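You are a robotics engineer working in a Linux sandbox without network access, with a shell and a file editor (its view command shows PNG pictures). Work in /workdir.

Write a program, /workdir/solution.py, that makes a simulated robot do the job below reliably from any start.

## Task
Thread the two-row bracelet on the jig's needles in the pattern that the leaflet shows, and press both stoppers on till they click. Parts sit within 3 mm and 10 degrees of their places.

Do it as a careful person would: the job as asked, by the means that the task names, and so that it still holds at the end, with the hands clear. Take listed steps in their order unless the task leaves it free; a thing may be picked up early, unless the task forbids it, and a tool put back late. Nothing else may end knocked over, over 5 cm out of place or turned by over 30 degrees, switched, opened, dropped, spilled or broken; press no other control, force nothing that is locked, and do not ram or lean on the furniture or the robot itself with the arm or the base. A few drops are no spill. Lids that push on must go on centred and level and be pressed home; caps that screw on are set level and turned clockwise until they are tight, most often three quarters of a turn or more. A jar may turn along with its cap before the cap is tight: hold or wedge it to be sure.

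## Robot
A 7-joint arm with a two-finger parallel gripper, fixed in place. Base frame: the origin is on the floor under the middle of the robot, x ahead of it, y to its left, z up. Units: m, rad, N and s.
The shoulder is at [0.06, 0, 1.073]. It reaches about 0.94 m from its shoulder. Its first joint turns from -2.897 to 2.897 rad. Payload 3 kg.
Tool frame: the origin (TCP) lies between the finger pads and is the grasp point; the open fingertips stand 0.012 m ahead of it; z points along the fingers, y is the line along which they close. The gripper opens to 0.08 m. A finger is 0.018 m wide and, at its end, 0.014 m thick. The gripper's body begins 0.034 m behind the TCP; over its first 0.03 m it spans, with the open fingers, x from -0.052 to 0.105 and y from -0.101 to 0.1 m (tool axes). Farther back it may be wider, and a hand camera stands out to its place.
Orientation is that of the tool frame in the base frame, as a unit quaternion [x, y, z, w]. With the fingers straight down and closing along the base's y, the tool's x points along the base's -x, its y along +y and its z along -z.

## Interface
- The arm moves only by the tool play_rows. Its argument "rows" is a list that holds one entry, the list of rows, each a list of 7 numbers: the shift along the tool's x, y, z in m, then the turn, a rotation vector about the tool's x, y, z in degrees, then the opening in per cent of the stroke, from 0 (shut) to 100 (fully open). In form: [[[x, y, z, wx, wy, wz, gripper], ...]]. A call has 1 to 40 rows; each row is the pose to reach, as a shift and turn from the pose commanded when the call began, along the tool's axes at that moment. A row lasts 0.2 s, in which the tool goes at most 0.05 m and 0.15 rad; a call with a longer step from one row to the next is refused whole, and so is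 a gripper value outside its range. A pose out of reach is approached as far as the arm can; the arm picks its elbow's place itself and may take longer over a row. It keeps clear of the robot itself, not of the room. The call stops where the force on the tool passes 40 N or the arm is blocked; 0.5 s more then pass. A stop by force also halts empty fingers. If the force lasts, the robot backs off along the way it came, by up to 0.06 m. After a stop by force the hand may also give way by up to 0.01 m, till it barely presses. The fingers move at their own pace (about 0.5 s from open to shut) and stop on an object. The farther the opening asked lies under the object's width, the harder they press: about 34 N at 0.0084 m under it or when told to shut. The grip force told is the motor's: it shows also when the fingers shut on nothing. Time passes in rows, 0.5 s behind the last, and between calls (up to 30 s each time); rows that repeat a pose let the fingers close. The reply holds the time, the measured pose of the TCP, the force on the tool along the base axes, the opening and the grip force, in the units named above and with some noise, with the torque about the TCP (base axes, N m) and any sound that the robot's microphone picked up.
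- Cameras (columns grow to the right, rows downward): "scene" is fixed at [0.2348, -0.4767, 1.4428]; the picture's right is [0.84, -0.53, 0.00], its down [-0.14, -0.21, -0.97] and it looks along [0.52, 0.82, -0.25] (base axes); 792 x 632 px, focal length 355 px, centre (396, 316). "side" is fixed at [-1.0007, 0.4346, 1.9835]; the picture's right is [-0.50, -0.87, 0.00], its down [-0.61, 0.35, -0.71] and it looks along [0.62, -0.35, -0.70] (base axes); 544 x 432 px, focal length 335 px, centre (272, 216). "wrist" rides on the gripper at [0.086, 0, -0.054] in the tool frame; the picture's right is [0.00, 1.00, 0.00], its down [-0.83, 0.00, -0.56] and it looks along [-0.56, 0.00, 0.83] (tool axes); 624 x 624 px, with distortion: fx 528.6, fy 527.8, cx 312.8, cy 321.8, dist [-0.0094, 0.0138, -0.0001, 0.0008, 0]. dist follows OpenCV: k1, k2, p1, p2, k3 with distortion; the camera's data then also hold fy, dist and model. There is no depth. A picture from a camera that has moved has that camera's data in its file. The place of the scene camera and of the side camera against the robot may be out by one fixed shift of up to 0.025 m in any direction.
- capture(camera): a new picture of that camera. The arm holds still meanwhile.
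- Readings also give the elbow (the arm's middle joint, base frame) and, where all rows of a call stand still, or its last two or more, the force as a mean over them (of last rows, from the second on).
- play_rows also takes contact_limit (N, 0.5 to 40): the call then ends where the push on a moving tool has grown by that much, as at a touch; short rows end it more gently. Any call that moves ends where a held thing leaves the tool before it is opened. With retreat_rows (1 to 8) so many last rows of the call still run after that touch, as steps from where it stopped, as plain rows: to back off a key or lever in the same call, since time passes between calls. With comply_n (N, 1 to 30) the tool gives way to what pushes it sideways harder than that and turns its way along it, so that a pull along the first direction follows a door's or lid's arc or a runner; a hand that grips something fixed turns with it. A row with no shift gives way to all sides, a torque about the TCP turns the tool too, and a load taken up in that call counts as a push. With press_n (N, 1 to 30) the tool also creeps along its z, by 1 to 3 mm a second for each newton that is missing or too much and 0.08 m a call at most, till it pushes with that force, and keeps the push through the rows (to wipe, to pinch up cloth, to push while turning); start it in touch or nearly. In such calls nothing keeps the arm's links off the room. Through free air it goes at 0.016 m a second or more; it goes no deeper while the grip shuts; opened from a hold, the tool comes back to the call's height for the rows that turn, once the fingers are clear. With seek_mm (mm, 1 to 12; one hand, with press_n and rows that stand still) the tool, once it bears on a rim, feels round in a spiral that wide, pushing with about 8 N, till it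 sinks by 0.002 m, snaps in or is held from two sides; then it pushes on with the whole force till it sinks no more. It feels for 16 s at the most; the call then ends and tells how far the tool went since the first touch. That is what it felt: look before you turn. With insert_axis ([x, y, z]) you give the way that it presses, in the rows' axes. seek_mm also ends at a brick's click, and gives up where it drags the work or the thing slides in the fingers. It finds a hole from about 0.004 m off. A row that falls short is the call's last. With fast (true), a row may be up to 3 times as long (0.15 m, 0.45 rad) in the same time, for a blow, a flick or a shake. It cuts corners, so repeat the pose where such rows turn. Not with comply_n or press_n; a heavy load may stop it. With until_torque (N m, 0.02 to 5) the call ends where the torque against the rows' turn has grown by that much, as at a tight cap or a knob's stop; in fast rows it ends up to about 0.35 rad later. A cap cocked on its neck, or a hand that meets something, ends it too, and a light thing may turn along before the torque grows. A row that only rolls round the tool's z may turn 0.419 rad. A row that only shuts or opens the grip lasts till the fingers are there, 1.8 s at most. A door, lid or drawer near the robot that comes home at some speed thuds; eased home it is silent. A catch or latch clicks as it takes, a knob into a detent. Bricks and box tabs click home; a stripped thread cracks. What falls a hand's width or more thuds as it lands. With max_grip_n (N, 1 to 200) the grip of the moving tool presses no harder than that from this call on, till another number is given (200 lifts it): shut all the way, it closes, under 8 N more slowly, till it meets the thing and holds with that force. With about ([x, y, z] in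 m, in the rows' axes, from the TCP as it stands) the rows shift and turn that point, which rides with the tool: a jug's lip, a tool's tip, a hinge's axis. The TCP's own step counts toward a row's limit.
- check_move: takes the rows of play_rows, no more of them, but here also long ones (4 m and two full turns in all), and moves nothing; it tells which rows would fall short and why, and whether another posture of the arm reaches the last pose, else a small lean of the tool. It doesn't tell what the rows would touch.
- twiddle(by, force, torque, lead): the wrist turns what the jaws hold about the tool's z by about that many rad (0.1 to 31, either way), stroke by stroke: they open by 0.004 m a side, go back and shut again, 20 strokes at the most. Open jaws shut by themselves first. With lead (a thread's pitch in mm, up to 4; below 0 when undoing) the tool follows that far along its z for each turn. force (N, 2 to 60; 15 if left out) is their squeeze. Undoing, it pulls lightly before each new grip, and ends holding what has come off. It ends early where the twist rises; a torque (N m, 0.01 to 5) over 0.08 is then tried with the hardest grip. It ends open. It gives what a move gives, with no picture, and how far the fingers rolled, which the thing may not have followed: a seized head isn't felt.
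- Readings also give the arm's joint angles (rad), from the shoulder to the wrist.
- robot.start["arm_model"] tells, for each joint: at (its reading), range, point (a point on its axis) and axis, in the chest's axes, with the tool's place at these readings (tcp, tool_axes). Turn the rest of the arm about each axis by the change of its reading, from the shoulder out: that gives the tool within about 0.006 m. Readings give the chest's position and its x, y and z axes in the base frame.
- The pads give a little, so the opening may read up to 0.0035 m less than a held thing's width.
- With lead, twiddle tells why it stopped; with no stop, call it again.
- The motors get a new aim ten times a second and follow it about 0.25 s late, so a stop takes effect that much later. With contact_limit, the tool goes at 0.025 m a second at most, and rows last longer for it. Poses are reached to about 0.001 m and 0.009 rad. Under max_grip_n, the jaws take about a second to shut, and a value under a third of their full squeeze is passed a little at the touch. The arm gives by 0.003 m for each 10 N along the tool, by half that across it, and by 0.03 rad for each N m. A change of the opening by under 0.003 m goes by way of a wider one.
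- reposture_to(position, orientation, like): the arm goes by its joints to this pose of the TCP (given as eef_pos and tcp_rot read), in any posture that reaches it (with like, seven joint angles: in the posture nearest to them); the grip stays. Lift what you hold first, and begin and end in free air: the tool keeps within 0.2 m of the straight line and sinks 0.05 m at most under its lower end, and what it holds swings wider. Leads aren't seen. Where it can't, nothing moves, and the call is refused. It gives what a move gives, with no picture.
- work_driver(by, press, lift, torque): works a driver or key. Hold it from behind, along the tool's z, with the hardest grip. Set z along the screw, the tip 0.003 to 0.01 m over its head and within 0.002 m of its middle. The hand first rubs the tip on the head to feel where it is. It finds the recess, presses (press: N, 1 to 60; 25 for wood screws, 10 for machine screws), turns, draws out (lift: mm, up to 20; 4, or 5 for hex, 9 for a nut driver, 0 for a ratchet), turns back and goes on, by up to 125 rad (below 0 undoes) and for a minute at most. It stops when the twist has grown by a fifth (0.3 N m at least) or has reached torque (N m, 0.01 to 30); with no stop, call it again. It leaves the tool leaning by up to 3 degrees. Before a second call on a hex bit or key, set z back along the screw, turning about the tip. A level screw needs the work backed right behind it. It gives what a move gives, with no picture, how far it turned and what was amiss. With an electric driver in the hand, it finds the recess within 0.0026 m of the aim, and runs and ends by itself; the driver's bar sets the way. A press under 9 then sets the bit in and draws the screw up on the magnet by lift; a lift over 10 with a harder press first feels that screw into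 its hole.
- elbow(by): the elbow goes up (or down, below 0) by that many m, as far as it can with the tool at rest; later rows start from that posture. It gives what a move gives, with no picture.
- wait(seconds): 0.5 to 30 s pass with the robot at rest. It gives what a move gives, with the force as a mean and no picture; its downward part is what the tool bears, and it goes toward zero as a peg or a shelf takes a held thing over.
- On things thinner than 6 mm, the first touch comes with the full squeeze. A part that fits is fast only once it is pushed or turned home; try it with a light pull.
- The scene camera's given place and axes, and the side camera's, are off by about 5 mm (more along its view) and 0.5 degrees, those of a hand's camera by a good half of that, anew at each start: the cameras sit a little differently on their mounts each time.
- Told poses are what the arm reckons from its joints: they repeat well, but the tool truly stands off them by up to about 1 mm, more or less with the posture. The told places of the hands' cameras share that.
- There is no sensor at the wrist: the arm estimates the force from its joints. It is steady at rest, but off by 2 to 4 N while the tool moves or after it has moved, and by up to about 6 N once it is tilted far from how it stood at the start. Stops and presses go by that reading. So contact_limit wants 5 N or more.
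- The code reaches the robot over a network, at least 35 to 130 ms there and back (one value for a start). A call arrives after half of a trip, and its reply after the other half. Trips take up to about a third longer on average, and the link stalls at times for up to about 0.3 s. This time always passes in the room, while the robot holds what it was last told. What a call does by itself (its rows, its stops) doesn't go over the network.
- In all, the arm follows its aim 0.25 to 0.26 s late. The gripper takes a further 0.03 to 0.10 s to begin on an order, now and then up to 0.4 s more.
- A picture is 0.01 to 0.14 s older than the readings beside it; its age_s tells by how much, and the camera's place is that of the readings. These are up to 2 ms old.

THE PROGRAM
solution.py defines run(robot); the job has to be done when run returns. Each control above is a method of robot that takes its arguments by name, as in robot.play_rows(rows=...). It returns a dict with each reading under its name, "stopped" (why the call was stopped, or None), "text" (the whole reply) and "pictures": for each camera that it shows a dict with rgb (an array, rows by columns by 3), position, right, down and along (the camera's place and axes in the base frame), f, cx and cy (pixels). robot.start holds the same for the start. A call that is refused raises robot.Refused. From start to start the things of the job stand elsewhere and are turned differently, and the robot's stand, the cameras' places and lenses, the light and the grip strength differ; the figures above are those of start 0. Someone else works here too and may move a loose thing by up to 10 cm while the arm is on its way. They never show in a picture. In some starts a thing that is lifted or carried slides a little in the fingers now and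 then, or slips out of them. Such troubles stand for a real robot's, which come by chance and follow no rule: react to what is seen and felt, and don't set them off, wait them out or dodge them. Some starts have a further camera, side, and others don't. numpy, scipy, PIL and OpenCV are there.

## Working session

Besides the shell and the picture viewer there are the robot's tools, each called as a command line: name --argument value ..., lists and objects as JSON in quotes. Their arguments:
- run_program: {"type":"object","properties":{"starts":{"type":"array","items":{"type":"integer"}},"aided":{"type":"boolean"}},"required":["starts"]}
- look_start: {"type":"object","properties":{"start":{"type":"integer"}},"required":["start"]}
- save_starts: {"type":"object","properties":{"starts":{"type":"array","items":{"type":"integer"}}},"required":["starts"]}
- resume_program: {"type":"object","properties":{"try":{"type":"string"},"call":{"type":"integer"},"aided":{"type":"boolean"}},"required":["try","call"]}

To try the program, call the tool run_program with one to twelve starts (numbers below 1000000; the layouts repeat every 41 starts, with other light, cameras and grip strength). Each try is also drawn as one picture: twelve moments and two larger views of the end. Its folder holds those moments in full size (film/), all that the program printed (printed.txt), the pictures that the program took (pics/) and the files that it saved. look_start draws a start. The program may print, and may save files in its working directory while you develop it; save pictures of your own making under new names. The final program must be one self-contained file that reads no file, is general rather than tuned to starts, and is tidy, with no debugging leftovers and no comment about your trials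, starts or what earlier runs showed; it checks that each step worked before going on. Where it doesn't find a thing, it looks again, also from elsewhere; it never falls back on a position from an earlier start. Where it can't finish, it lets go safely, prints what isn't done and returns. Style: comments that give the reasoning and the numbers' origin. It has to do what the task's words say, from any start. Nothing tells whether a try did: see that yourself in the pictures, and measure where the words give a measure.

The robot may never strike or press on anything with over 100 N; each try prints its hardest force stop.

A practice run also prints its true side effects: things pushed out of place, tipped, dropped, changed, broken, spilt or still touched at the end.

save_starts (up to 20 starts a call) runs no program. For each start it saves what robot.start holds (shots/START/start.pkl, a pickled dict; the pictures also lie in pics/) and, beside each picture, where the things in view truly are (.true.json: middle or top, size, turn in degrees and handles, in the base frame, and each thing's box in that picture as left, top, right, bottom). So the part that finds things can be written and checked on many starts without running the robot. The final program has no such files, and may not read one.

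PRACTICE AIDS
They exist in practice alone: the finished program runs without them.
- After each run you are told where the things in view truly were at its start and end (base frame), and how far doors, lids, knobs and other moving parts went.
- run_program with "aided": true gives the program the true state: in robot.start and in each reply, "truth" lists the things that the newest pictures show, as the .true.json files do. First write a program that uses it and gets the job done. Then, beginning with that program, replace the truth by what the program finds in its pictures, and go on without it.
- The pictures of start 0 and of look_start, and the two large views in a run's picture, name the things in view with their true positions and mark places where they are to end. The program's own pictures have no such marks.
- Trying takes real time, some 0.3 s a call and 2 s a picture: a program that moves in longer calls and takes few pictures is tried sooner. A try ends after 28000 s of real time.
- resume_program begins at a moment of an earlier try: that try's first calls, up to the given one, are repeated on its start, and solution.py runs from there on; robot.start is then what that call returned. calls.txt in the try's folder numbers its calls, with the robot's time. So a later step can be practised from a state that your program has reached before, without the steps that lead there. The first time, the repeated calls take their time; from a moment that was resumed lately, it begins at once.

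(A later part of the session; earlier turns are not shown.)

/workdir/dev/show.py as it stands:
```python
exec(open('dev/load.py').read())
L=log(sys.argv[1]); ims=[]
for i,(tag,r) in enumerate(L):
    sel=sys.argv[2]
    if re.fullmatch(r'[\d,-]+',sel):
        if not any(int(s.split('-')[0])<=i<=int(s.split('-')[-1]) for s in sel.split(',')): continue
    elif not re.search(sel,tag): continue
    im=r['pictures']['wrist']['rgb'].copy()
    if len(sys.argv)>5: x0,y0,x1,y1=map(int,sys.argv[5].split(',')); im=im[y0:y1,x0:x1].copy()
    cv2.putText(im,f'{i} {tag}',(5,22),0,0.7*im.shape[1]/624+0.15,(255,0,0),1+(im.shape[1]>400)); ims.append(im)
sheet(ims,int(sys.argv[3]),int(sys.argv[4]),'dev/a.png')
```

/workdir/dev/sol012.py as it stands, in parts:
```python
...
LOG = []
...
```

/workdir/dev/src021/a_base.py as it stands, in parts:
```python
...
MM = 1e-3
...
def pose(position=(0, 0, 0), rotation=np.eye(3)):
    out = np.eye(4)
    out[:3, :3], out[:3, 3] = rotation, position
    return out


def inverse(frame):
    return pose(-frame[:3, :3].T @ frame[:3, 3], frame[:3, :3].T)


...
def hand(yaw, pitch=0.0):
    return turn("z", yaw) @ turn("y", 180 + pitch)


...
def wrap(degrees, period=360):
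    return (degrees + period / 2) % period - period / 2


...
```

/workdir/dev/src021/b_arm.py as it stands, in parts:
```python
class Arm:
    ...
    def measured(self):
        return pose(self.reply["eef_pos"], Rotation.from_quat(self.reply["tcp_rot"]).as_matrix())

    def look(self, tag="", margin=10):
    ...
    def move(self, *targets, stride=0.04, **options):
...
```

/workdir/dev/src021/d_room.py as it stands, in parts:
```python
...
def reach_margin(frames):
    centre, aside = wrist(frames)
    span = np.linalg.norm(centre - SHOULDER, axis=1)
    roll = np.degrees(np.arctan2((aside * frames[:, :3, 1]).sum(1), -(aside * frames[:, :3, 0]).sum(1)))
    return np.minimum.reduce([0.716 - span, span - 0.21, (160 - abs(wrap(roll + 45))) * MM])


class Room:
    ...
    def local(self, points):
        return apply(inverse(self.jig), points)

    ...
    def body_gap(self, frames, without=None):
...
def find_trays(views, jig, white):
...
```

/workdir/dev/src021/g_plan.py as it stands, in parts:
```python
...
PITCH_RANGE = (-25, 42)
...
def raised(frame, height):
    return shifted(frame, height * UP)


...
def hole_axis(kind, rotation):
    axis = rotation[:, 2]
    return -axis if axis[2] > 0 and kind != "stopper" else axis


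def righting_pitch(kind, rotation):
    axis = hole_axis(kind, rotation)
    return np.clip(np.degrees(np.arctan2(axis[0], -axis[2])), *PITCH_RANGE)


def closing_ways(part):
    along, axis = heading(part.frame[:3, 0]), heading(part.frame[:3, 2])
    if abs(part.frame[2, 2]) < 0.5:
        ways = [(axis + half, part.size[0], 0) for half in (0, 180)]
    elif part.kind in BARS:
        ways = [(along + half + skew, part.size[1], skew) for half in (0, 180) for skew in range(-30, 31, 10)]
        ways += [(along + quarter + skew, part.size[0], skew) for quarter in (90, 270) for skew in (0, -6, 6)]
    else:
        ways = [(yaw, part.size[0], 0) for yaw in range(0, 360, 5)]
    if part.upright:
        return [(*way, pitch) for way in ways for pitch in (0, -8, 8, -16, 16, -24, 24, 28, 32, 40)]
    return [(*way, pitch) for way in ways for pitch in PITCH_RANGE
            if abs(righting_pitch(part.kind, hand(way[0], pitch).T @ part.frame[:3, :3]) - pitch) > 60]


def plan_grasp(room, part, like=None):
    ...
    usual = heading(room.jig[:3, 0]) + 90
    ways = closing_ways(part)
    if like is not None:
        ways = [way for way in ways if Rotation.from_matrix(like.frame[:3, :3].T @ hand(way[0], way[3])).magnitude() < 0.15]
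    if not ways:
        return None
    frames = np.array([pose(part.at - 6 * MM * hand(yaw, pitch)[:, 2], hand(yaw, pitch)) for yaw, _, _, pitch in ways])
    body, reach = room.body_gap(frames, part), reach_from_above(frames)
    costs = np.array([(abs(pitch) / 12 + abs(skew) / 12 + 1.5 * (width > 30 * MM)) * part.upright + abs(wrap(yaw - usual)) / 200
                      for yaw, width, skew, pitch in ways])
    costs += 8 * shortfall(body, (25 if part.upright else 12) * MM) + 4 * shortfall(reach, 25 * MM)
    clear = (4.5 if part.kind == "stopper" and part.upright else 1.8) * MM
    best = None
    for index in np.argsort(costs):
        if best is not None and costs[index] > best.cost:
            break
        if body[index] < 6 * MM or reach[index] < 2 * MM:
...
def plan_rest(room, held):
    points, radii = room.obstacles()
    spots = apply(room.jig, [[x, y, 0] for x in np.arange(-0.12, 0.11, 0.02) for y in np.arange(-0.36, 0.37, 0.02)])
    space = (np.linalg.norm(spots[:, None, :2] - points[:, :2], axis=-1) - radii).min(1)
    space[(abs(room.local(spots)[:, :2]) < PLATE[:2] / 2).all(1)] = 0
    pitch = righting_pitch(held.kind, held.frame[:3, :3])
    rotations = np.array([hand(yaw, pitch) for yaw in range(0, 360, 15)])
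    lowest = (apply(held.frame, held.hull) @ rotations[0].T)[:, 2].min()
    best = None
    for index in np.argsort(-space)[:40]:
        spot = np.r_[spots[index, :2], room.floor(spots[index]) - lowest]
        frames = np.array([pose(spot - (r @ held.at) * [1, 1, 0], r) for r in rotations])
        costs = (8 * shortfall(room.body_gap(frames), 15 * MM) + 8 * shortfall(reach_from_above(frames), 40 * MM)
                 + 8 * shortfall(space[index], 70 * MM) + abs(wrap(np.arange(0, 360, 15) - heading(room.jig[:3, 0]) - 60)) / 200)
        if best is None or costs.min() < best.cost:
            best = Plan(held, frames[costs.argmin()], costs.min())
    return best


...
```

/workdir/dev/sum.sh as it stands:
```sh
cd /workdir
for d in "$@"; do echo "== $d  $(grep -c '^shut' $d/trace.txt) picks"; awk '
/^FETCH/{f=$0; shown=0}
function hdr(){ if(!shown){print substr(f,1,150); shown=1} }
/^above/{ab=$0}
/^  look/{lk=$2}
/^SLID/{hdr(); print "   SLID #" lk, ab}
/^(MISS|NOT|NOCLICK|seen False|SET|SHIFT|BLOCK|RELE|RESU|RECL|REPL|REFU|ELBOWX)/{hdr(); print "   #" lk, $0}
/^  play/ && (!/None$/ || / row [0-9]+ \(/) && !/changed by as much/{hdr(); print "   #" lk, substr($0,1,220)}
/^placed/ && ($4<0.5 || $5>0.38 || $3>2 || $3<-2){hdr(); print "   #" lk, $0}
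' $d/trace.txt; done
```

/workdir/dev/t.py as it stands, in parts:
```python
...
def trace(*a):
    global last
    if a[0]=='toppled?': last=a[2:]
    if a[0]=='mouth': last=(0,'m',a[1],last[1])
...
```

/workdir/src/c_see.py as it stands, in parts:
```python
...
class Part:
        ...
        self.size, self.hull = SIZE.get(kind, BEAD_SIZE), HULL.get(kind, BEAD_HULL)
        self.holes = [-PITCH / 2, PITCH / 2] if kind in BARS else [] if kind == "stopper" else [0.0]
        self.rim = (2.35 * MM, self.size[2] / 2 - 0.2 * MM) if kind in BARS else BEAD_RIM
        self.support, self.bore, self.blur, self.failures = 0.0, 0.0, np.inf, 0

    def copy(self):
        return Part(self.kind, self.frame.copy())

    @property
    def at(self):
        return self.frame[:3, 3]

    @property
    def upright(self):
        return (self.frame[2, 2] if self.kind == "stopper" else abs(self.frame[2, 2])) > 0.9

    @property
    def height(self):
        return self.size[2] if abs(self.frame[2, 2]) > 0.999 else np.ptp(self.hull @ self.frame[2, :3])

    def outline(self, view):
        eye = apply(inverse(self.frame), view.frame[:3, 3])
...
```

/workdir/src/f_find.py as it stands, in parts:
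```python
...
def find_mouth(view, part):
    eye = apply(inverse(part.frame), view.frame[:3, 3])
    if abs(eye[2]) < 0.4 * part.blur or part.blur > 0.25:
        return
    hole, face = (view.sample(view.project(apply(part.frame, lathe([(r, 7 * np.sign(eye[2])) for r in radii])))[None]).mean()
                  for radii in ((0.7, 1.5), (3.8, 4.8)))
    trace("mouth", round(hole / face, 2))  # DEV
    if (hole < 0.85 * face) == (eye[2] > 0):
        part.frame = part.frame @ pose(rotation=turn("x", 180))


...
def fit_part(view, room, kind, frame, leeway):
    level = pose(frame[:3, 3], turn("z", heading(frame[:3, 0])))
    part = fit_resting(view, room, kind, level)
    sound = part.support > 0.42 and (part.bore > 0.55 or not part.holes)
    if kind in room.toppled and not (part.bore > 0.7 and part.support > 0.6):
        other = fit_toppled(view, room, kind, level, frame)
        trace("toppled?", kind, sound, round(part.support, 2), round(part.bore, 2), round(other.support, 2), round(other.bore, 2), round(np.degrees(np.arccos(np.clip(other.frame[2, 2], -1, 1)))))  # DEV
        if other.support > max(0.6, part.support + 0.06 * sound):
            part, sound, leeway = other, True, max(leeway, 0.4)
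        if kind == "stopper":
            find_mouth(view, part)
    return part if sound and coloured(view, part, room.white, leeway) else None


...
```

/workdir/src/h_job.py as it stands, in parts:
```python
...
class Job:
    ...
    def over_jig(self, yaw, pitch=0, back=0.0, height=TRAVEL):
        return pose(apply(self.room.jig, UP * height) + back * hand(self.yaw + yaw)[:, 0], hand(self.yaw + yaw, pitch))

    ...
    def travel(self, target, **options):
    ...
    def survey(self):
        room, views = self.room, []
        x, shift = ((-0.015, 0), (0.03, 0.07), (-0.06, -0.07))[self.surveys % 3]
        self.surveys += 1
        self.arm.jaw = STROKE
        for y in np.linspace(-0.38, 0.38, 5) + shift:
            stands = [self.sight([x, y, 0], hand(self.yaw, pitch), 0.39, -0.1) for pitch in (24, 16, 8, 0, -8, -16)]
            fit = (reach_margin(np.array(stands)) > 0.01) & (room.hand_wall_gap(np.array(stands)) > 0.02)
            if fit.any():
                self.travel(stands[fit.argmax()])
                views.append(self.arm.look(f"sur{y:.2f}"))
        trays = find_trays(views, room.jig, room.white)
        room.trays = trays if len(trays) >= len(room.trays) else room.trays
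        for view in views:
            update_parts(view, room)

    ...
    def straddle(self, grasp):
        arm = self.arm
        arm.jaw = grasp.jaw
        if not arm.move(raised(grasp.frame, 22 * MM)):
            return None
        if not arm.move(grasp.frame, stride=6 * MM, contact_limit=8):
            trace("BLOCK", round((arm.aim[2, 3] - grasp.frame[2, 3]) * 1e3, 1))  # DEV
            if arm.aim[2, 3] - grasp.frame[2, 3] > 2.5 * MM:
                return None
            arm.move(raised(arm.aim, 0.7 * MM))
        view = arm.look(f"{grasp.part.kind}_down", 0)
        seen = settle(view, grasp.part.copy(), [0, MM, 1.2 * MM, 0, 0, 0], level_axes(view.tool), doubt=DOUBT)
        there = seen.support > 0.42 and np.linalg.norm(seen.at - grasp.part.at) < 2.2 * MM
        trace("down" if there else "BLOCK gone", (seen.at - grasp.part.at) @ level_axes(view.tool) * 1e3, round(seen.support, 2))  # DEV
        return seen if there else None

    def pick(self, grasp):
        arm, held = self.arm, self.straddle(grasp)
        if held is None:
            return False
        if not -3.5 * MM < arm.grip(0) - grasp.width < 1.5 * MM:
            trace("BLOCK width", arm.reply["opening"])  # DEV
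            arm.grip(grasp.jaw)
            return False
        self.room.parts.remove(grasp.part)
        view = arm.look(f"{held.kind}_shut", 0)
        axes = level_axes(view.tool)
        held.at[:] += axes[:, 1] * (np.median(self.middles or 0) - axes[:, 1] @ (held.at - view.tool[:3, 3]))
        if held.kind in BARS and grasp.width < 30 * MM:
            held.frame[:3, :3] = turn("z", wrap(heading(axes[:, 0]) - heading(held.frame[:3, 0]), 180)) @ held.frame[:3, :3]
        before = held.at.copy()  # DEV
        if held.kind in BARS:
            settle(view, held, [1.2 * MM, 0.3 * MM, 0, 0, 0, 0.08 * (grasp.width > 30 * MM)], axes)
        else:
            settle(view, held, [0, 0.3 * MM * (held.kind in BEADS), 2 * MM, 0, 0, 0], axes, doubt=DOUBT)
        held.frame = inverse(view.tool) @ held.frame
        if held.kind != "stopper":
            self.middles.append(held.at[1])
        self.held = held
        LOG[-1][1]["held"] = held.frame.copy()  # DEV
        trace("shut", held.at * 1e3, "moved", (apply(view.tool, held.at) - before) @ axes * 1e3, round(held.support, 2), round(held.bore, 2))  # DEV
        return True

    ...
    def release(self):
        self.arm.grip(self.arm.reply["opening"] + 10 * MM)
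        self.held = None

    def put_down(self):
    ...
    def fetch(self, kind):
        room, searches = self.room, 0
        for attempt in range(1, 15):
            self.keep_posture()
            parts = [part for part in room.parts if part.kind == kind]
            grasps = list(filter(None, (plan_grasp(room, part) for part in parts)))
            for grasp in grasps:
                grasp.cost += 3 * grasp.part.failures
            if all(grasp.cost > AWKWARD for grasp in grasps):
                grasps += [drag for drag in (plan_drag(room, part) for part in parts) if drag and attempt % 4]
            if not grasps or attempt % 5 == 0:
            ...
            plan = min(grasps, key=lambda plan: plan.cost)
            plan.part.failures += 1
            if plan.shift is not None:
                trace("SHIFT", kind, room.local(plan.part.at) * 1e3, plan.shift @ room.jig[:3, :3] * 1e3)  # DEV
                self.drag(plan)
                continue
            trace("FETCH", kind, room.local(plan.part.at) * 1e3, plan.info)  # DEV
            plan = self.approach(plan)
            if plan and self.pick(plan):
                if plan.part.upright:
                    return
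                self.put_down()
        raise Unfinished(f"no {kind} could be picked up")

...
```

View /workdir/dev/a.png

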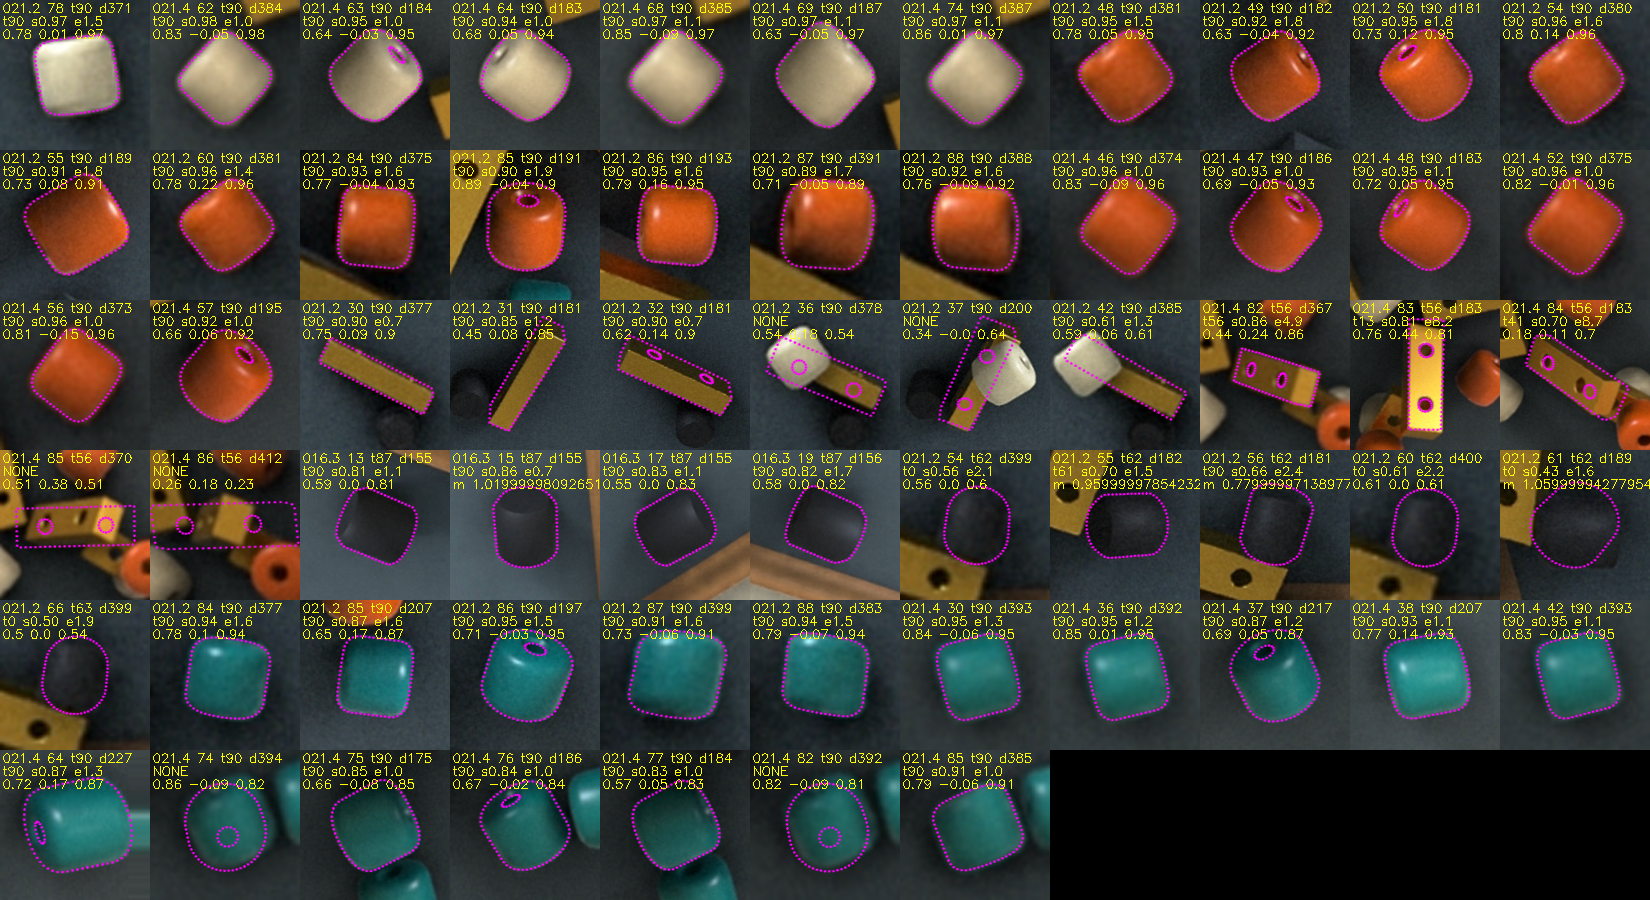

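```bash
cd /workdir && python - <<'E'
def sub(path,*pairs):
    s=open(path).read()
    for a,b in pairs:
        assert a in s,(path,a)
        s=s.replace(a,b)
    open(path,'w').write(s)
sub('src/f_find.py',("max(0.6, part.support + 0.06 * sound)","max(0.6, (part.support + 0.06) * sound)"),("hole < 0.85 * face","hole < 0.9 * face"),("round(hole / face, 2)","round(float(hole / face), 2)"))
sub('src/c_see.py',("abs(self.frame[2, 2])) > 0.9\n","abs(self.frame[2, 2])) > 0.999\n"))
sub('src/g_plan.py',('''def righting_pitch(kind, rotation):
    axis = hole_axis(kind, rotation)
    return np.clip(np.degrees(np.arctan2(axis[0], -axis[2])), *PITCH_RANGE)
''','''def standing_pitch(kind, rotation):
    axis = rotation[:, 2]
    return wrap(np.degrees(np.arctan2(axis[0], -axis[2])) - 8, 360 if kind == "stopper" else 180) + 8
'''),
('''    return [(*way, pitch) for way in ways for pitch in PITCH_RANGE
            if abs(righting_pitch(part.kind, hand(way[0], pitch).T @ part.frame[:3, :3]) - pitch) > 60]
''','''
    def rights(yaw, pitch):
        wanted = standing_pitch(part.kind, hand(yaw, pitch).T @ part.frame[:3, :3])
        reached = np.clip(wanted, *PITCH_RANGE)
        return abs(wanted - reached) < 25 or abs(reached - pitch) > 60

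    return [(*way, pitch) for way in ways for pitch in (0, 16, *PITCH_RANGE) if rights(way[0], pitch)]
'''),
("(width > 30 * MM)) * part.upright +","(width > 30 * MM)) * (1 if part.upright else 0.3) +"),
("pitch = righting_pitch(held.kind, held.frame[:3, :3])","pitch = np.clip(standing_pitch(held.kind, held.frame[:3, :3]), *PITCH_RANGE)"))
sub('src/h_job.py',
('''        view = arm.look(f"{grasp.part.kind}_down", 0)
''','''        if not grasp.part.trusted:
            return grasp.part.copy()
        view = arm.look(f"{grasp.part.kind}_down", 0)
'''),
('''        self.room.parts.remove(grasp.part)
''','''        self.room.parts.remove(grasp.part)
        if not grasp.part.trusted:
            self.held = Part(held.kind, inverse(arm.measured()) @ held.frame)
            self.put_down()
            return False
'''),
('''            if plan and self.pick(plan):
                if plan.part.upright:
                    return
                self.put_down()
''','''            if plan and self.pick(plan):
                return
'''),
('''        trays = find_trays(views, room.jig, room.white)
''','''        for yaw in (-60, 125) if self.surveys > 1 else ():
            self.travel(self.over_jig(yaw))
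            views.append(self.arm.look(f"plate{yaw}"))
        trays = find_trays(views, room.jig, room.white)
'''),
("range(1, 15)","range(1, 20)"),
)
sub('src/c_see.py',('''    @property
    def height(self):''','''    @property
    def trusted(self):
        return self.upright and self.failures <= 3

    @property
    def height(self):'''))
E
cat > dev/topple.py <<'E'
_survey = Job.survey
def survey(job):
    _survey(job)
    if job.surveys > 1: return
    room, arm, ghosts = job.room, job.arm, []
    LOG[0][1].update(jig=room.jig, white=room.white, trays=room.trays)
    for kind, pitch, height in TOPPLE:
        job.fetch(kind)
        room.parts += ghosts
        plan = plan_rest(room, job.held)
        room.parts = [p for p in room.parts if p not in ghosts]
        base = np.degrees(np.arcsin(np.clip(arm.aim[2, 0], -1, 1)))
        spots = [pose([*plan.frame[:2, 3], room.jig[2, 3] + height], hand(job.yaw + yaw, pitch)) for yaw in (90, 120, 60, 150, 180, -90, -60)]
        spot = max(spots, key=lambda f: min(room.body_gap(f[None])[0], reach_margin(f[None])[0], reach_margin(raised(f, 0.15)[None])[0]))
        job.travel(spot)
        job.release()
        arm.move(raised(arm.aim, 0.05))
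        ghosts.append(Part("cream", pose([*spot[:2, 3], room.jig[2, 3] + 0.008])))
        room.toppled.add(kind)
        trace("TOPPLED", kind, room.local(spot[:3, 3]) * 1e3)
    job.survey()
    T = {tuple(t["centre"]): t for _, r in LOG[-7:] for t in r.get("truth") or []}
    print([(t["name"][:8], t["tilt"]) for t in T.values() if 3 < t["tilt"] < 177 or ("stopper" in t["name"] and t["tilt"] > 3)])
    print([(p.kind, round(np.degrees(np.arccos(np.clip(p.frame[2, 2], -1, 1))))) for p in room.parts if not p.upright], len(room.parts))
Job.survey = survey
E
sh dev/mkx.sh <<E
TOPPLE = [("stopper", 75, 0.07), ("teal", 70, 0.07), ("spacer", 60, 0.07), ("cream", 70, 0.07), ("stopper", 90, 0.1), ("orange", 70, 0.07), ("end", 60, 0.07)]
$(cat dev/topple.py)
E
```

```text
(no output)
```

run_program --starts '[5,6]' --aided true

```text
start 5: the program ran to its end; ended at 1095 s after 745 calls; force stops 3, the hardest at 40 N; side effects: none; picture: runs/022_start5/film.png
truly, at the start (base frame, m): end bar middle [0.345, -0.043, 0.745], turned 118.0 degrees; teal barrel bead middle [0.599, 0.684, 0.747], turned -36.0 degrees; cream barrel bead middle [0.432, 0.327, 0.747], turned 147.0 degrees; spacer bar middle [0.389, 0.258, 0.744], turned -155.0 degrees; cream barrel bead middle [0.513, 0.354, 0.747], turned 77.0 degrees; orange barrel bead middle [0.346, 0.286, 0.747], turned -12.0 degrees; spacer bar middle [0.557, -0.148, 0.744], turned 4.0 degrees; orange barrel bead middle [0.655, 0.568, 0.747], turned 14.0 degrees; teal barrel bead middle [0.454, 0.369, 0.747], turned 111.0 degrees; teal barrel bead middle [0.343, 0.57, 0.747], turned -44.0 degrees; orange barrel bead middle [0.373, 0.364, 0.747], turned -140.0 degrees; spacer bar middle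 [0.339, 0.032, 0.744], turned -40.0 degrees; orange barrel bead middle [0.337, 0.474, 0.747], turned 66.0 degrees; cream barrel bead middle [0.359, 0.729, 0.747], turned 9.0 degrees; spacer bar middle [0.639, 0.053, 0.744], turned 144.0 degrees; cream barrel bead middle [0.64, 0.49, 0.747], turned 43.0 degrees
truly, at the end (base frame, m): end bar middle [0.503, 0.283, 0.896], turned 90.0 degrees; teal barrel bead middle [0.503, 0.273, 0.883], turned 44.0 degrees; cream barrel bead middle [0.503, 0.274, 0.861], turned -104.0 degrees; spacer bar middle [0.504, 0.283, 0.789], turned -91.0 degrees; cream barrel bead middle [0.504, 0.293, 0.883], turned 47.0 degrees; orange barrel bead middle [0.503, 0.273, 0.838], turned -9.0 degrees; spacer bar middle [0.504, 0.283, 0.872], turned 90.0 degrees; orange barrel bead middle [0.503, 0.294, 0.861], turned -85.0 degrees; teal barrel bead middle [0.503, 0.273, 0.823], turned 115.0 degrees; teal barrel bead middle [0.504, 0.293, 0.838], turned 126.0 degrees; orange barrel bead middle [0.503, 0.273, 0.8], turned -144.0 degrees; spacer bar middle [0.503, 0.283, 0.849], turned -90.0 degrees; orange barrel bead middle [0.503, 0.292, 0.823], turned 67.0 degrees; cream barrel bead middle [0.503, 0.273, 0.777], turned 34.0 degrees; spacer bar middle [0.504, 0.283, 0.811], turned 90.0 degrees; cream barrel bead middle [0.504, 0.293, 0.8], turned 58.0 degrees
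[('orange b', 90), ('teal bar', 90), ('cream ba', 90)]
[('cream', 90), ('teal', 90), ('stopper', 68), ('orange', 100)] 21
The bracelet is threaded and both stoppers have clicked.

start 6: the program ran to its end; ended at 1319 s after 900 calls; force stops 0; side effects: none; picture: runs/022_start6/film.png
truly, at the start (base frame, m): end bar middle [0.634, 0.367, 0.745], turned -172.0 degrees; teal barrel bead middle [0.28, 0.694, 0.747], turned -106.0 degrees; cream barrel bead middle [0.178, 0.807, 0.747], turned -178.0 degrees; spacer bar middle [0.332, 0.28, 0.744], turned 34.0 degrees; cream barrel bead middle [0.151, 0.443, 0.747], turned -132.0 degrees; orange barrel bead middle [0.19, 0.449, 0.747], turned -25.0 degrees; spacer bar middle [0.295, 0.342, 0.744], turned -109.0 degrees; orange barrel bead middle [-0.06, 0.663, 0.747], turned -17.0 degrees; teal barrel bead middle [0.269, 0.442, 0.747], turned 47.0 degrees; teal barrel bead middle [0.22, 0.389, 0.747], turned -89.0 degrees; orange barrel bead middle [0.044, 0.765, 0.747], turned 170.0 degrees; spacer bar middle [0.559, 0.397, 0.744], turned -30.0 degrees; orange barrel bead middle [0.088, 0.645, 0.751], turned -96.0 degrees; cream barrel bead middle [0.25, 0.603, 0.751], turned -109.0 degrees; spacer bar middle [0.285, 0.4, 0.744], turned 164.0 degrees; cream barrel bead middle [0.216, 0.57, 0.751], turned -93.0 degrees
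truly, at the end (base frame, m): end bar middle [0.356, 0.456, 0.765], turned 135.0 degrees; teal barrel bead middle [0.349, 0.463, 0.777], turned -145.0 degrees; cream barrel bead middle [0.363, 0.449, 0.861], turned -111.0 degrees; spacer bar middle [0.356, 0.456, 0.811], turned -44.0 degrees; cream barrel bead middle [0.349, 0.464, 0.883], turned 38.0 degrees; orange barrel bead middle [0.362, 0.449, 0.8], turned -24.0 degrees; spacer bar middle [0.355, 0.456, 0.789], turned -45.0 degrees; orange barrel bead middle [0.349, 0.463, 0.823], turned -35.0 degrees; teal barrel bead middle [0.363, 0.449, 0.883], turned 157.0 degrees; teal barrel bead middle [0.363, 0.449, 0.823], turned 22.0 degrees; orange barrel bead middle [0.363, 0.449, 0.838], turned 169.0 degrees; spacer bar middle [0.355, 0.456, 0.849], turned -44.0 degrees; orange barrel bead middle [0.349, 0.463, 0.861], turned 173.0 degrees; cream barrel bead middle [0.348, 0.463, 0.8], turned -139.0 degrees; spacer bar middle [0.355, 0.456, 0.872], turned 135.0 degrees; cream barrel bead middle [0.363, 0.449, 0.777], turned -97.0 degrees
[('cream ba', 90), ('teal bar', 90), ('orange b', 90)]
[('cream', 90), ('orange', 90), ('teal', 90), ('stopper', 73)] 23
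Not done: no stopper could be picked up
```

```bash
cd /workdir && sh dev/sum.sh runs/022_* | cut -c1-200; grep -nE 'TOPPLED|SET DOWN' runs/022_start6/trace.txt | cut -c1-80
```

```text
== runs/022_start5  28 picks
FETCH stopper [ -74.33 -323.15   11.  ] yaw=0 pitch=0 skew=0 w=14 aside=0.0 lift=0 slack=6.0 gap=6.6 body=41 reach=74 cost=0.1
   #19   play 26 [484.5 -16.9 809.1] [138.3   2.9 -43.6] [-1.4, -0.2, -0.7] 0.0129 90.2  row 21 (row 21: joint 5 at its end (1 is at the shoulder); short by 0.003 m and 0.105 rad) None
   #19   play 7 [484.5 -16.9 809.1] [138.4   1.6 -42.5] [-0.6, -0.3, -0.5] 0.0129 92.2  row 2 (row 2: joint 5 at its end (1 is at the shoulder); short by 0.003 m and 0.105 rad) None
   #19   play 7 [484.5 -16.9 809.1] [138.7   2.6 -43.2] [-1.3, -1.1, 0.6] 0.0129 94.1  row 2 (row 2: joint 5 at its end (1 is at the shoulder); short by 0.003 m and 0.087 rad) None
FETCH spacer [-114.09  -24.36    4.  ] yaw=-65 pitch=0 skew=0 w=12 aside=0.0 lift=0 slack=6.0 gap=14.4 body=28 reach=101 cost=0.3
   #23 BLOCK 0.5
FETCH orange [-157.48    3.05    7.43] yaw=0 pitch=0 skew=0 w=17 aside=0.0 lift=0 slack=6.0 gap=957.7 body=35 reach=107 cost=0.0
   #32 BLOCK 0.4
FETCH end [ -44.32 -227.24    9.  ] yaw=30 pitch=0 skew=0 w=14 aside=2.3 lift=0 slack=6.0 gap=6.4 body=28 reach=93 cost=0.2
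   #46   play 1 [461.2  56.8 757.1] [0.1 0.6 0.1] [0.8, -0.3, -0.5] 0.0136 280.5   stopped in row 1: the force on the tool passed its limit at 40 N (the readings are from after the stop); the commande
FETCH cream [ -13.78 -235.19   12.45] yaw=-26 pitch=42 skew=0 w=17 aside=-1.5 lift=0 slack=6.0 gap=957.9 body=15 reach=144 cost=1.5
   #65 SET DOWN cream [-122.72  -44.82   18.19] 0.0
FETCH orange [-130.51   81.17    7.43] yaw=0 pitch=0 skew=0 w=17 aside=0.0 lift=0 slack=6.0 gap=5.1 body=30 reach=156 cost=0.0
   #71   play 4 [374.4 366.6 752.9] [-0.   0.6 -0.5] [2.5, -0.9, -1.0] 0.0292 444.3   stopped in row 4: the force on the tool passed its limit at 40 N (the readings are from after the stop); the comma
   #71 BLOCK 0.5
FETCH teal [-48.58 318.91  12.45] yaw=-54 pitch=-25 skew=0 w=17 aside=0.0 lift=0 slack=6.0 gap=25.7 body=13 reach=79 cost=1.0
   #91 SET DOWN teal [ -16.98 -274.14   19.8 ] 0.1
FETCH orange [-169.05   61.94    8.45] yaw=-57 pitch=-25 skew=0 w=17 aside=0.0 lift=0 slack=6.0 gap=954.8 body=12 reach=38 cost=1.0
   #97 SET DOWN orange [ -16.9  -274.89   19.93] 0.1
FETCH spacer [  52.3  -431.37    4.  ] yaw=-106 pitch=-8 skew=-20 w=12 aside=2.3 lift=0 slack=6.0 gap=6.9 body=19 reach=116 cost=3.5
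   #122 SHIFT cream [ 9.74 71.81  7.43] [15.   25.98  0.  ]
   #123   play 6 [531.6 378.3 769.2] [ 7.6 27.2  1.1] [0.0, -2.3, -1.0] 0.0 776.5   stopped in row 2: the force on the tool passed its limit at 40 N (the readings are from after the stop); the command
   #124 SHIFT cream [ 7.52 68.92  7.43] [ 0. 30.  0.]
FETCH cream [ 8.82 98.63  7.43] yaw=30 pitch=16 skew=0 w=17 aside=0.0 lift=0 slack=6.0 gap=5.3 body=17 reach=136 cost=2.3
   #131 SHIFT teal [ 97.32 400.98   7.43] [ -0. -90.   0.]
FETCH end [-158.55 -325.81    5.  ] yaw=28 pitch=-16 skew=0 w=14 aside=4.5 lift=0 slack=6.0 gap=14.8 body=22 reach=35 cost=1.9
   #143 SHIFT stopper [ -90.57 -256.85   11.  ] [ 25.98 -15.     0.  ]
FETCH stopper [ -78.86 -267.12   11.  ] yaw=-5 pitch=-25 skew=0 w=14 aside=1.5 lift=0 slack=4.0 gap=3.4 body=6 reach=75 cost=3.7
   #149 MISS 0.0 1.1
   #150 MISS 0.0 0.9
   #151 MISS 1.5 1.1
   #152 MISS -1.5 1.1
   #152 SET DOWN stopper [ -21.09 -221.26   23.33] 0.0
FETCH stopper [ -66.19 -349.01   11.  ] yaw=0 pitch=42 skew=0 w=14 aside=-3.0 lift=0 slack=6.0 gap=12.7 body=13 reach=112 cost=1.7
   #154 SET DOWN stopper [-122.41  -46.11   17.25] 0.0
   #154   play 5 [381.9 236.7 753.4] [-3.7 -2.3 -3.6] [3.4, 0.5, 0.1] 0.0129 1002.3  row 5 (row 5: joint 1, 6 at its end (1 is at the shoulder); short by 0.005 m and 0.017 rad) None
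FETCH stopper [ -19.94 -219.21   11.  ] yaw=-30 pitch=-25 skew=0 w=14 aside=1.5 lift=0 slack=6.0 gap=953.3 body=15 reach=99 cost=1.0
   #160 SET DOWN stopper [ -15.9  -233.67   19.07] 0.0
== runs/022_start6  29 picks
FETCH cream [-152.23  136.18    7.43] yaw=0 pitch=0 skew=0 w=17 aside=0.0 lift=0 slack=6.0 gap=6.0 body=31 reach=148 cost=0.0
   #29   play 26 [498.3 230.7 810.3] [ 88.6   0.8 -31.3] [-2.0, -0.3, 2.3] 0.0166 164.9  row 24 (row 24: joint 2, 5 at its end (1 is at the shoulder); short by 0.022 m and 0.017 rad) None
   #29   play 4 [498.3 230.7 810.3] [ 89.2   0.7 -32.7] [-2.3, 0.5, 1.9] 0.0166 166.7  row 2 (row 2: joint 2, 5 at its end (1 is at the shoulder); short by 0.022 m and 0.0 rad) None
   #29   play 4 [498.3 230.7 810.3] [ 92.    1.4 -33.4] [-3.2, -0.5, 0.3] 0.0166 168.6  row 2 (row 2: joint 2, 5 at its end (1 is at the shoulder); short by 0.025 m and 0.017 rad) None
   #29   play 25 [ 343.9  420.  1075.5] [ 14.6 -61.9  39.3] [-1.6, -0.8, -1.6] 0.0266 175.2  row 19 (row 19: joint 1 at its end (1 is at the shoulder); short by 0.007 m and 0.052 rad) None
   #29   play 10 [ 337.4  427.9 1080.3] [ 10.3 -74.8  41.6] [-0.4, -0.4, -0.1] 0.0266 177.0  row 2 (row 2: joint 1 at its end (1 is at the shoulder); short by 0.007 m and 0.052 rad) None
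   #29   play 9 [ 337.4  427.9 1080.3] [  9.5 -74.3  40.1] [-1.2, -0.7, -1.5] 0.0266 178.7  row 1 (row 1: joint 1 at its end (1 is at the shoulder); short by 0.006 m and 0.035 rad) None
FETCH end [-71.74 -78.1    5.  ] yaw=-30 pitch=0 skew=0 w=39 aside=0.0 lift=0 slack=6.0 gap=22.2 body=33 reach=149 cost=1.7
   #48 BLOCK gone [ 0.   -0.24  0.19] 0.02
FETCH teal [  21.55 -236.42   12.45] yaw=-49 pitch=-25 skew=0 w=17 aside=0.0 lift=0 slack=6.0 gap=17.9 body=16 reach=115 cost=1.0
   #89 SET DOWN teal [-123.86  104.21   16.3 ] 0.6
FETCH spacer [ 100.82 -185.45    4.  ] yaw=-75 pitch=0 skew=0 w=39 aside=0.0 lift=0 slack=6.0 gap=12.9 body=27 reach=136 cost=1.9
   #109 SHIFT orange [-86.16 326.14  12.45] [15.   25.98  0.  ]
FETCH orange [-71.98 347.39  12.45] yaw=-41 pitch=-25 skew=0 w=17 aside=3.0 lift=0 slack=4.0 gap=3.4 body=15 reach=122 cost=2.2
   #112 SET DOWN orange [ -8.13 339.52  15.65] 0.9
FETCH orange [ -0.32 340.12  11.43] yaw=0 pitch=0 skew=0 w=17 aside=0.0 lift=0 slack=6.0 gap=42.4 body=39 reach=98 cost=0.0
   #113 SET DOWN orange [-19.77 339.69  16.35] 0.1
FETCH cream [ -89.94 -196.67   12.45] yaw=-131 pitch=42 skew=0 w=17 aside=-1.5 lift=0 slack=4.0 gap=3.6 body=8 reach=95 cost=3.8
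   #129 SET DOWN cream [-22.53 335.18  21.75] 0.1
FETCH stopper [ -27.78 -263.48   11.  ] yaw=14 pitch=-25 skew=0 w=14 aside=1.5 lift=0 slack=6.0 gap=953.3 body=15 reach=65 cost=1.0
   #149 MISS 0.0 1.3
   #150 MISS 0.0 1.2
   #151 MISS 1.5 1.2
   #152 MISS -1.5 1.3
   #152 SET DOWN stopper [ -20.63 -222.15   23.49] 0.0
FETCH stopper [ -57.11 -352.11   12.05] yaw=-36 pitch=42 skew=0 w=14 aside=-1.5 lift=0 slack=6.0 gap=17.4 body=14 reach=151 cost=1.7
   #154 SET DOWN stopper [-122.84   15.79   16.12] 0.0
FETCH stopper [ -20.58 -220.06   11.  ] yaw=-30 pitch=-25 skew=0 w=14 aside=1.5 lift=0 slack=6.0 gap=953.3 body=15 reach=96 cost=1.0
   #163 MISS 0.0 1.6
   #164 MISS 0.0 1.6
   #165 MISS 1.5 1.6
   #166 MISS -1.5 1.6
   #166 SET DOWN stopper [ -20.92 -282.65   22.71] 0.0
FETCH stopper [ -21.84 -281.45   11.  ] yaw=-28 pitch=-25 skew=0 w=14 aside=1.5 lift=0 slack=6.0 gap=953.3 body=8 reach=92 cost=2.0
   SLID #171 above [1.76 0.01 3.3 ] 0.0
   #171 NOCLICK
   #172 placed stopper -1.0 0.12 0.39
   #173 placed stopper -0.8 0.08 0.4
   #174 placed stopper -1.4 0.11 0.38
   #174 NOT PLACED
   #174 RESURVEY stopper
   #181 SHIFT stopper [170.7  -10.84   7.  ] [-25.98 -15.     0.  ]
   #183 seen False [149.22 -24.51   7.  ] 0.97 0.0 False
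   #183 RESURVEY stopper
   #190 RESURVEY stopper
   #197 RESURVEY stopper
   #204 RESURVEY stopper
79:TOPPLED stopper [ -20.24 -300.41   70.  ]
96:TOPPLED teal [   0.23 -220.17   70.  ]
112:TOPPLED spacer [ 20.45 339.85  70.  ]
132:TOPPLED cream [ -59.46 -259.8    70.  ]
171:TOPPLED stopper [ -59.51 -339.88  100.  ]
187:TOPPLED orange [-39.66 359.45  70.  ]
203:TOPPLED end [-100.01  -60.87   70.  ]
440:SET DOWN teal [-123.86  104.21   16.3 ] 0.6
558:SET DOWN orange [ -8.13 339.52  15.65] 0.9
573:SET DOWN orange [-19.77 339.69  16.35] 0.1
661:SET DOWN cream [-22.53 335.18  21.75] 0.1
780:SET DOWN stopper [ -20.63 -222.15   23.49] 0.0
802:SET DOWN stopper [-122.84   15.79   16.12] 0.0
878:SET DOWN stopper [ -20.92 -282.65   22.71] 0.0
```

```bash
cd /workdir && grep -E '^jig' runs/022_*/trace.txt; grep -B7 -A4 'limit at 40' runs/022_start5/trace.txt | grep -vE '^(new|lost|toppled|mouth|plan)' | cut -c1-170; echo; sed -n '735,900p' runs/022_start6/trace.txt | grep -E '^(mouth|toppled|seen|FETCH|shut|down|  look)' | cut -c1-100 | tr '\n' ';'; python dev/show.py runs/022_start6 146-149,153-156,160-163,167-172 6 260 182,170,442,560
```

```text
runs/022_start5/trace.txt:jig [0.5  0.28 0.74] 0.014625991505735616 0.3895214663549427 [5, 5, 5, 5, 5, 5, 5, 5, 5]
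runs/022_start6/trace.txt:jig [0.36 0.46 0.74] 45.3210194665205 0.3626451734082914 [5, 5, 5, 5, 5, 5, 5, 5, 5]
seen True [ -43.89 -226.41    9.  ] 0.93 0.98 True
  play 2 [460.4  56.5 778.9] [ 0.4 -0.3  0.6] [3.2, -0.3, -1.0] 0.0265 277.0   None
  play 4 [460.4  56.5 756.9] [ 0.3 -1.  -0.1] [3.8, -0.5, -0.3] 0.0262 278.5   None
  look 46 end_down
down [ 0.    0.01 -0.7 ] 0.97
  play 1 [461.2  56.8 757.1] [0.1 0.6 0.1] [0.8, -0.3, -0.5] 0.0136 280.5   stopped in row 1: the force on the tool passed its limit at 40 N (the readings are from after 
  look 47 end_shut
shut [-0.48 -0.25 10.06] moved [ 0.74  0.05 -0.  ] 0.93 0.95
  play 12 [504.  282.4 933.2] [ 0.  -0.2  0.4] [2.8, -1.3, -1.2] 0.0136 284.9   None
  look 48 end_above
--
  look 71 orange_look
seen True [-129.88   83.74    7.43] 0.89 0.94 True
  play 2 [374.4 366.6 774.9] [0.2 0.2 0.4] [2.0, -0.8, -0.4] 0.0292 442.5   None
  play 4 [374.4 366.6 752.9] [-0.   0.6 -0.5] [2.5, -0.9, -1.0] 0.0292 444.3   stopped in row 4: the force on the tool passed its limit at 40 N (the readings are from aft
BLOCK 0.5
  play 1 [373.8 366.6 754.1] [-0.1  0.1 -0.3] [1.4, -0.7, -1.5] 0.0292 445.1   None
  look 72 orange_down
down [-0.   -0.34 -0.08] 0.9
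--
SHIFT cream [ 9.74 71.81  7.43] [15.   25.98  0.  ]
  play 19 [516.3 352.3 838.6] [ 0.3  0.2 -0.6] [1.6, -2.6, -0.7] 0.0 769.6   None
  look 123 cream_drag
seen True [ 9.98 71.53  7.43] 0.9 0.94 True
  play 2 [516.6 352.1 788.6] [-0.  -0.   0.8] [1.9, -1.3, -0.8] 0.0 772.3   None
  play 9 [516.6 352.1 764.6] [ 2.3 -0.2 -5.6] [-0.2, -1.1, 0.5] 0.0 774.8   stopped in row 9: the force on the tool changed by as much as was asked; the commanded pose no
  play 1 [516.6 352.3 769.2] [ 0.7 -0.1 -1.2] [0.3, -2.0, 3.1] 0.0 775.6   None
  play 6 [531.6 378.3 769.2] [ 7.6 27.2  1.1] [0.0, -2.3, -1.0] 0.0 776.5   stopped in row 2: the force on the tool passed its limit at 40 N (the readings are from after 
  play 2 [517.6 353.8 841.3] [ 0.1 -0.1  0.5] [0.0, 0.4, -1.4] 0.0 777.7   None
  look 124 cream_dragged
seen True [ 7.52 68.92  7.43] 0.81 0.95 True
drag plan cream [135  24 -12] 2.1 3.3 [ 0. 30.  0.]

  look 145 stopper_look;toppled? stopper True 0.67 0.0 0.85 0.0 90;mouth 1.1;seen True [ -27.78 -263.48   11.  ] 0.85 0.0 False;FETCH stopper [ -27.78 -263.48   11.  ] yaw=14 pitch=-25 skew=0 w=14 aside=1.5 lift=0 slack=6.0 gap=;  look 146 stopper_look;toppled? stopper True 0.91 0.0 0.93 0.0 90;mouth 1.0;seen True [ -27.53 -263.73   11.  ] 0.91 0.0 True;  look 147 stopper_down;down [ 0.   -0.01 -0.7 ] 0.67;  look 148 stopper_shut;shut [ 3.09  0.54 12.29] moved [-0.    0.    0.56] 0.56 0.0;  look 149 stopper_above;  look 150 stopper_above;  look 151 stopper_above;  look 152 stopper_above;FETCH stopper [ -20.83 -219.64   11.  ] yaw=0 pitch=0 skew=0 w=14 aside=0.0 lift=0 slack=6.0 gap=954;  look 153 stopper_look;toppled? stopper True 0.71 0.0 0.9 0.0 90;mouth 0.96;seen True [ -20.58 -220.06   11.  ] 0.9 0.0 False;FETCH stopper [ -57.11 -352.11   12.05] yaw=-36 pitch=42 skew=0 w=14 aside=-1.5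 lift=0 slack=6.0 gap;  look 154 stopper_look;toppled? stopper True 0.49 0.0 0.82 0.0 73;seen True [ -58.24 -352.44   12.27] 0.82 0.0 False;FETCH stopper [-120.12   20.89    7.  ] yaw=40 pitch=0 skew=0 w=14 aside=0.0 lift=0 slack=6.0 gap=95;  look 155 stopper_look;toppled? stopper True 0.99 0.0 0.99 0.0 0;mouth 1.0;seen True [-121.92   18.97    7.  ] 0.99 0.0 True;  look 156 stopper_down;down [ 0.    0.24 -0.38] 0.99;  look 157 stopper_shut;shut [0.29 0.54 8.9 ] moved [0.   0.   0.48] 0.96 0.0;  look 158 stopper_above;  look 159 stopper_front;FETCH stopper [ -20.58 -220.06   11.  ] yaw=-30 pitch=-25 skew=0 w=14 aside=1.5 lift=0 slack=6.0 gap;  look 160 stopper_look;toppled? stopper True 0.91 0.0 0.94 0.0 90;mouth 1.05;seen True [ -20.5  -219.93   11.  ] 0.91 0.0 True;  look 161 stopper_down;down [ 0.    0.23 -1.04] 0.67;  look 162 stopper_shut;shut [ 2.26  0.55 11.78] moved [0.   0.01 1.16] 0.47 0.0;  look 163 stopper_above;  look 164 stopper_above;  look 165 stopper_above;  look 166 stopper_above;FETCH stopper [ -21.43 -280.69   11.  ] yaw=0 pitch=0 skew=0 w=14 aside=0.0 lift=0 slack=6.0 gap=954;  look 167 stopper_look;toppled? stopper True 0.69 0.0 0.88 0.0 90;mouth 0.99;seen True [ -21.84 -281.45   11.  ] 0.88 0.0 False;FETCH stopper [ -21.84 -281.45   11.  ] yaw=-28 pitch=-25 skew=0 w=14 aside=1.5 lift=0 slack=6.0 gap;  look 168 stopper_look;toppled? stopper True 0.88 0.0 0.93 0.0 90;mouth 1.03;seen True [ -21.76 -281.72   11.  ] 0.88 0.0 True;  look 169 stopper_down;
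```

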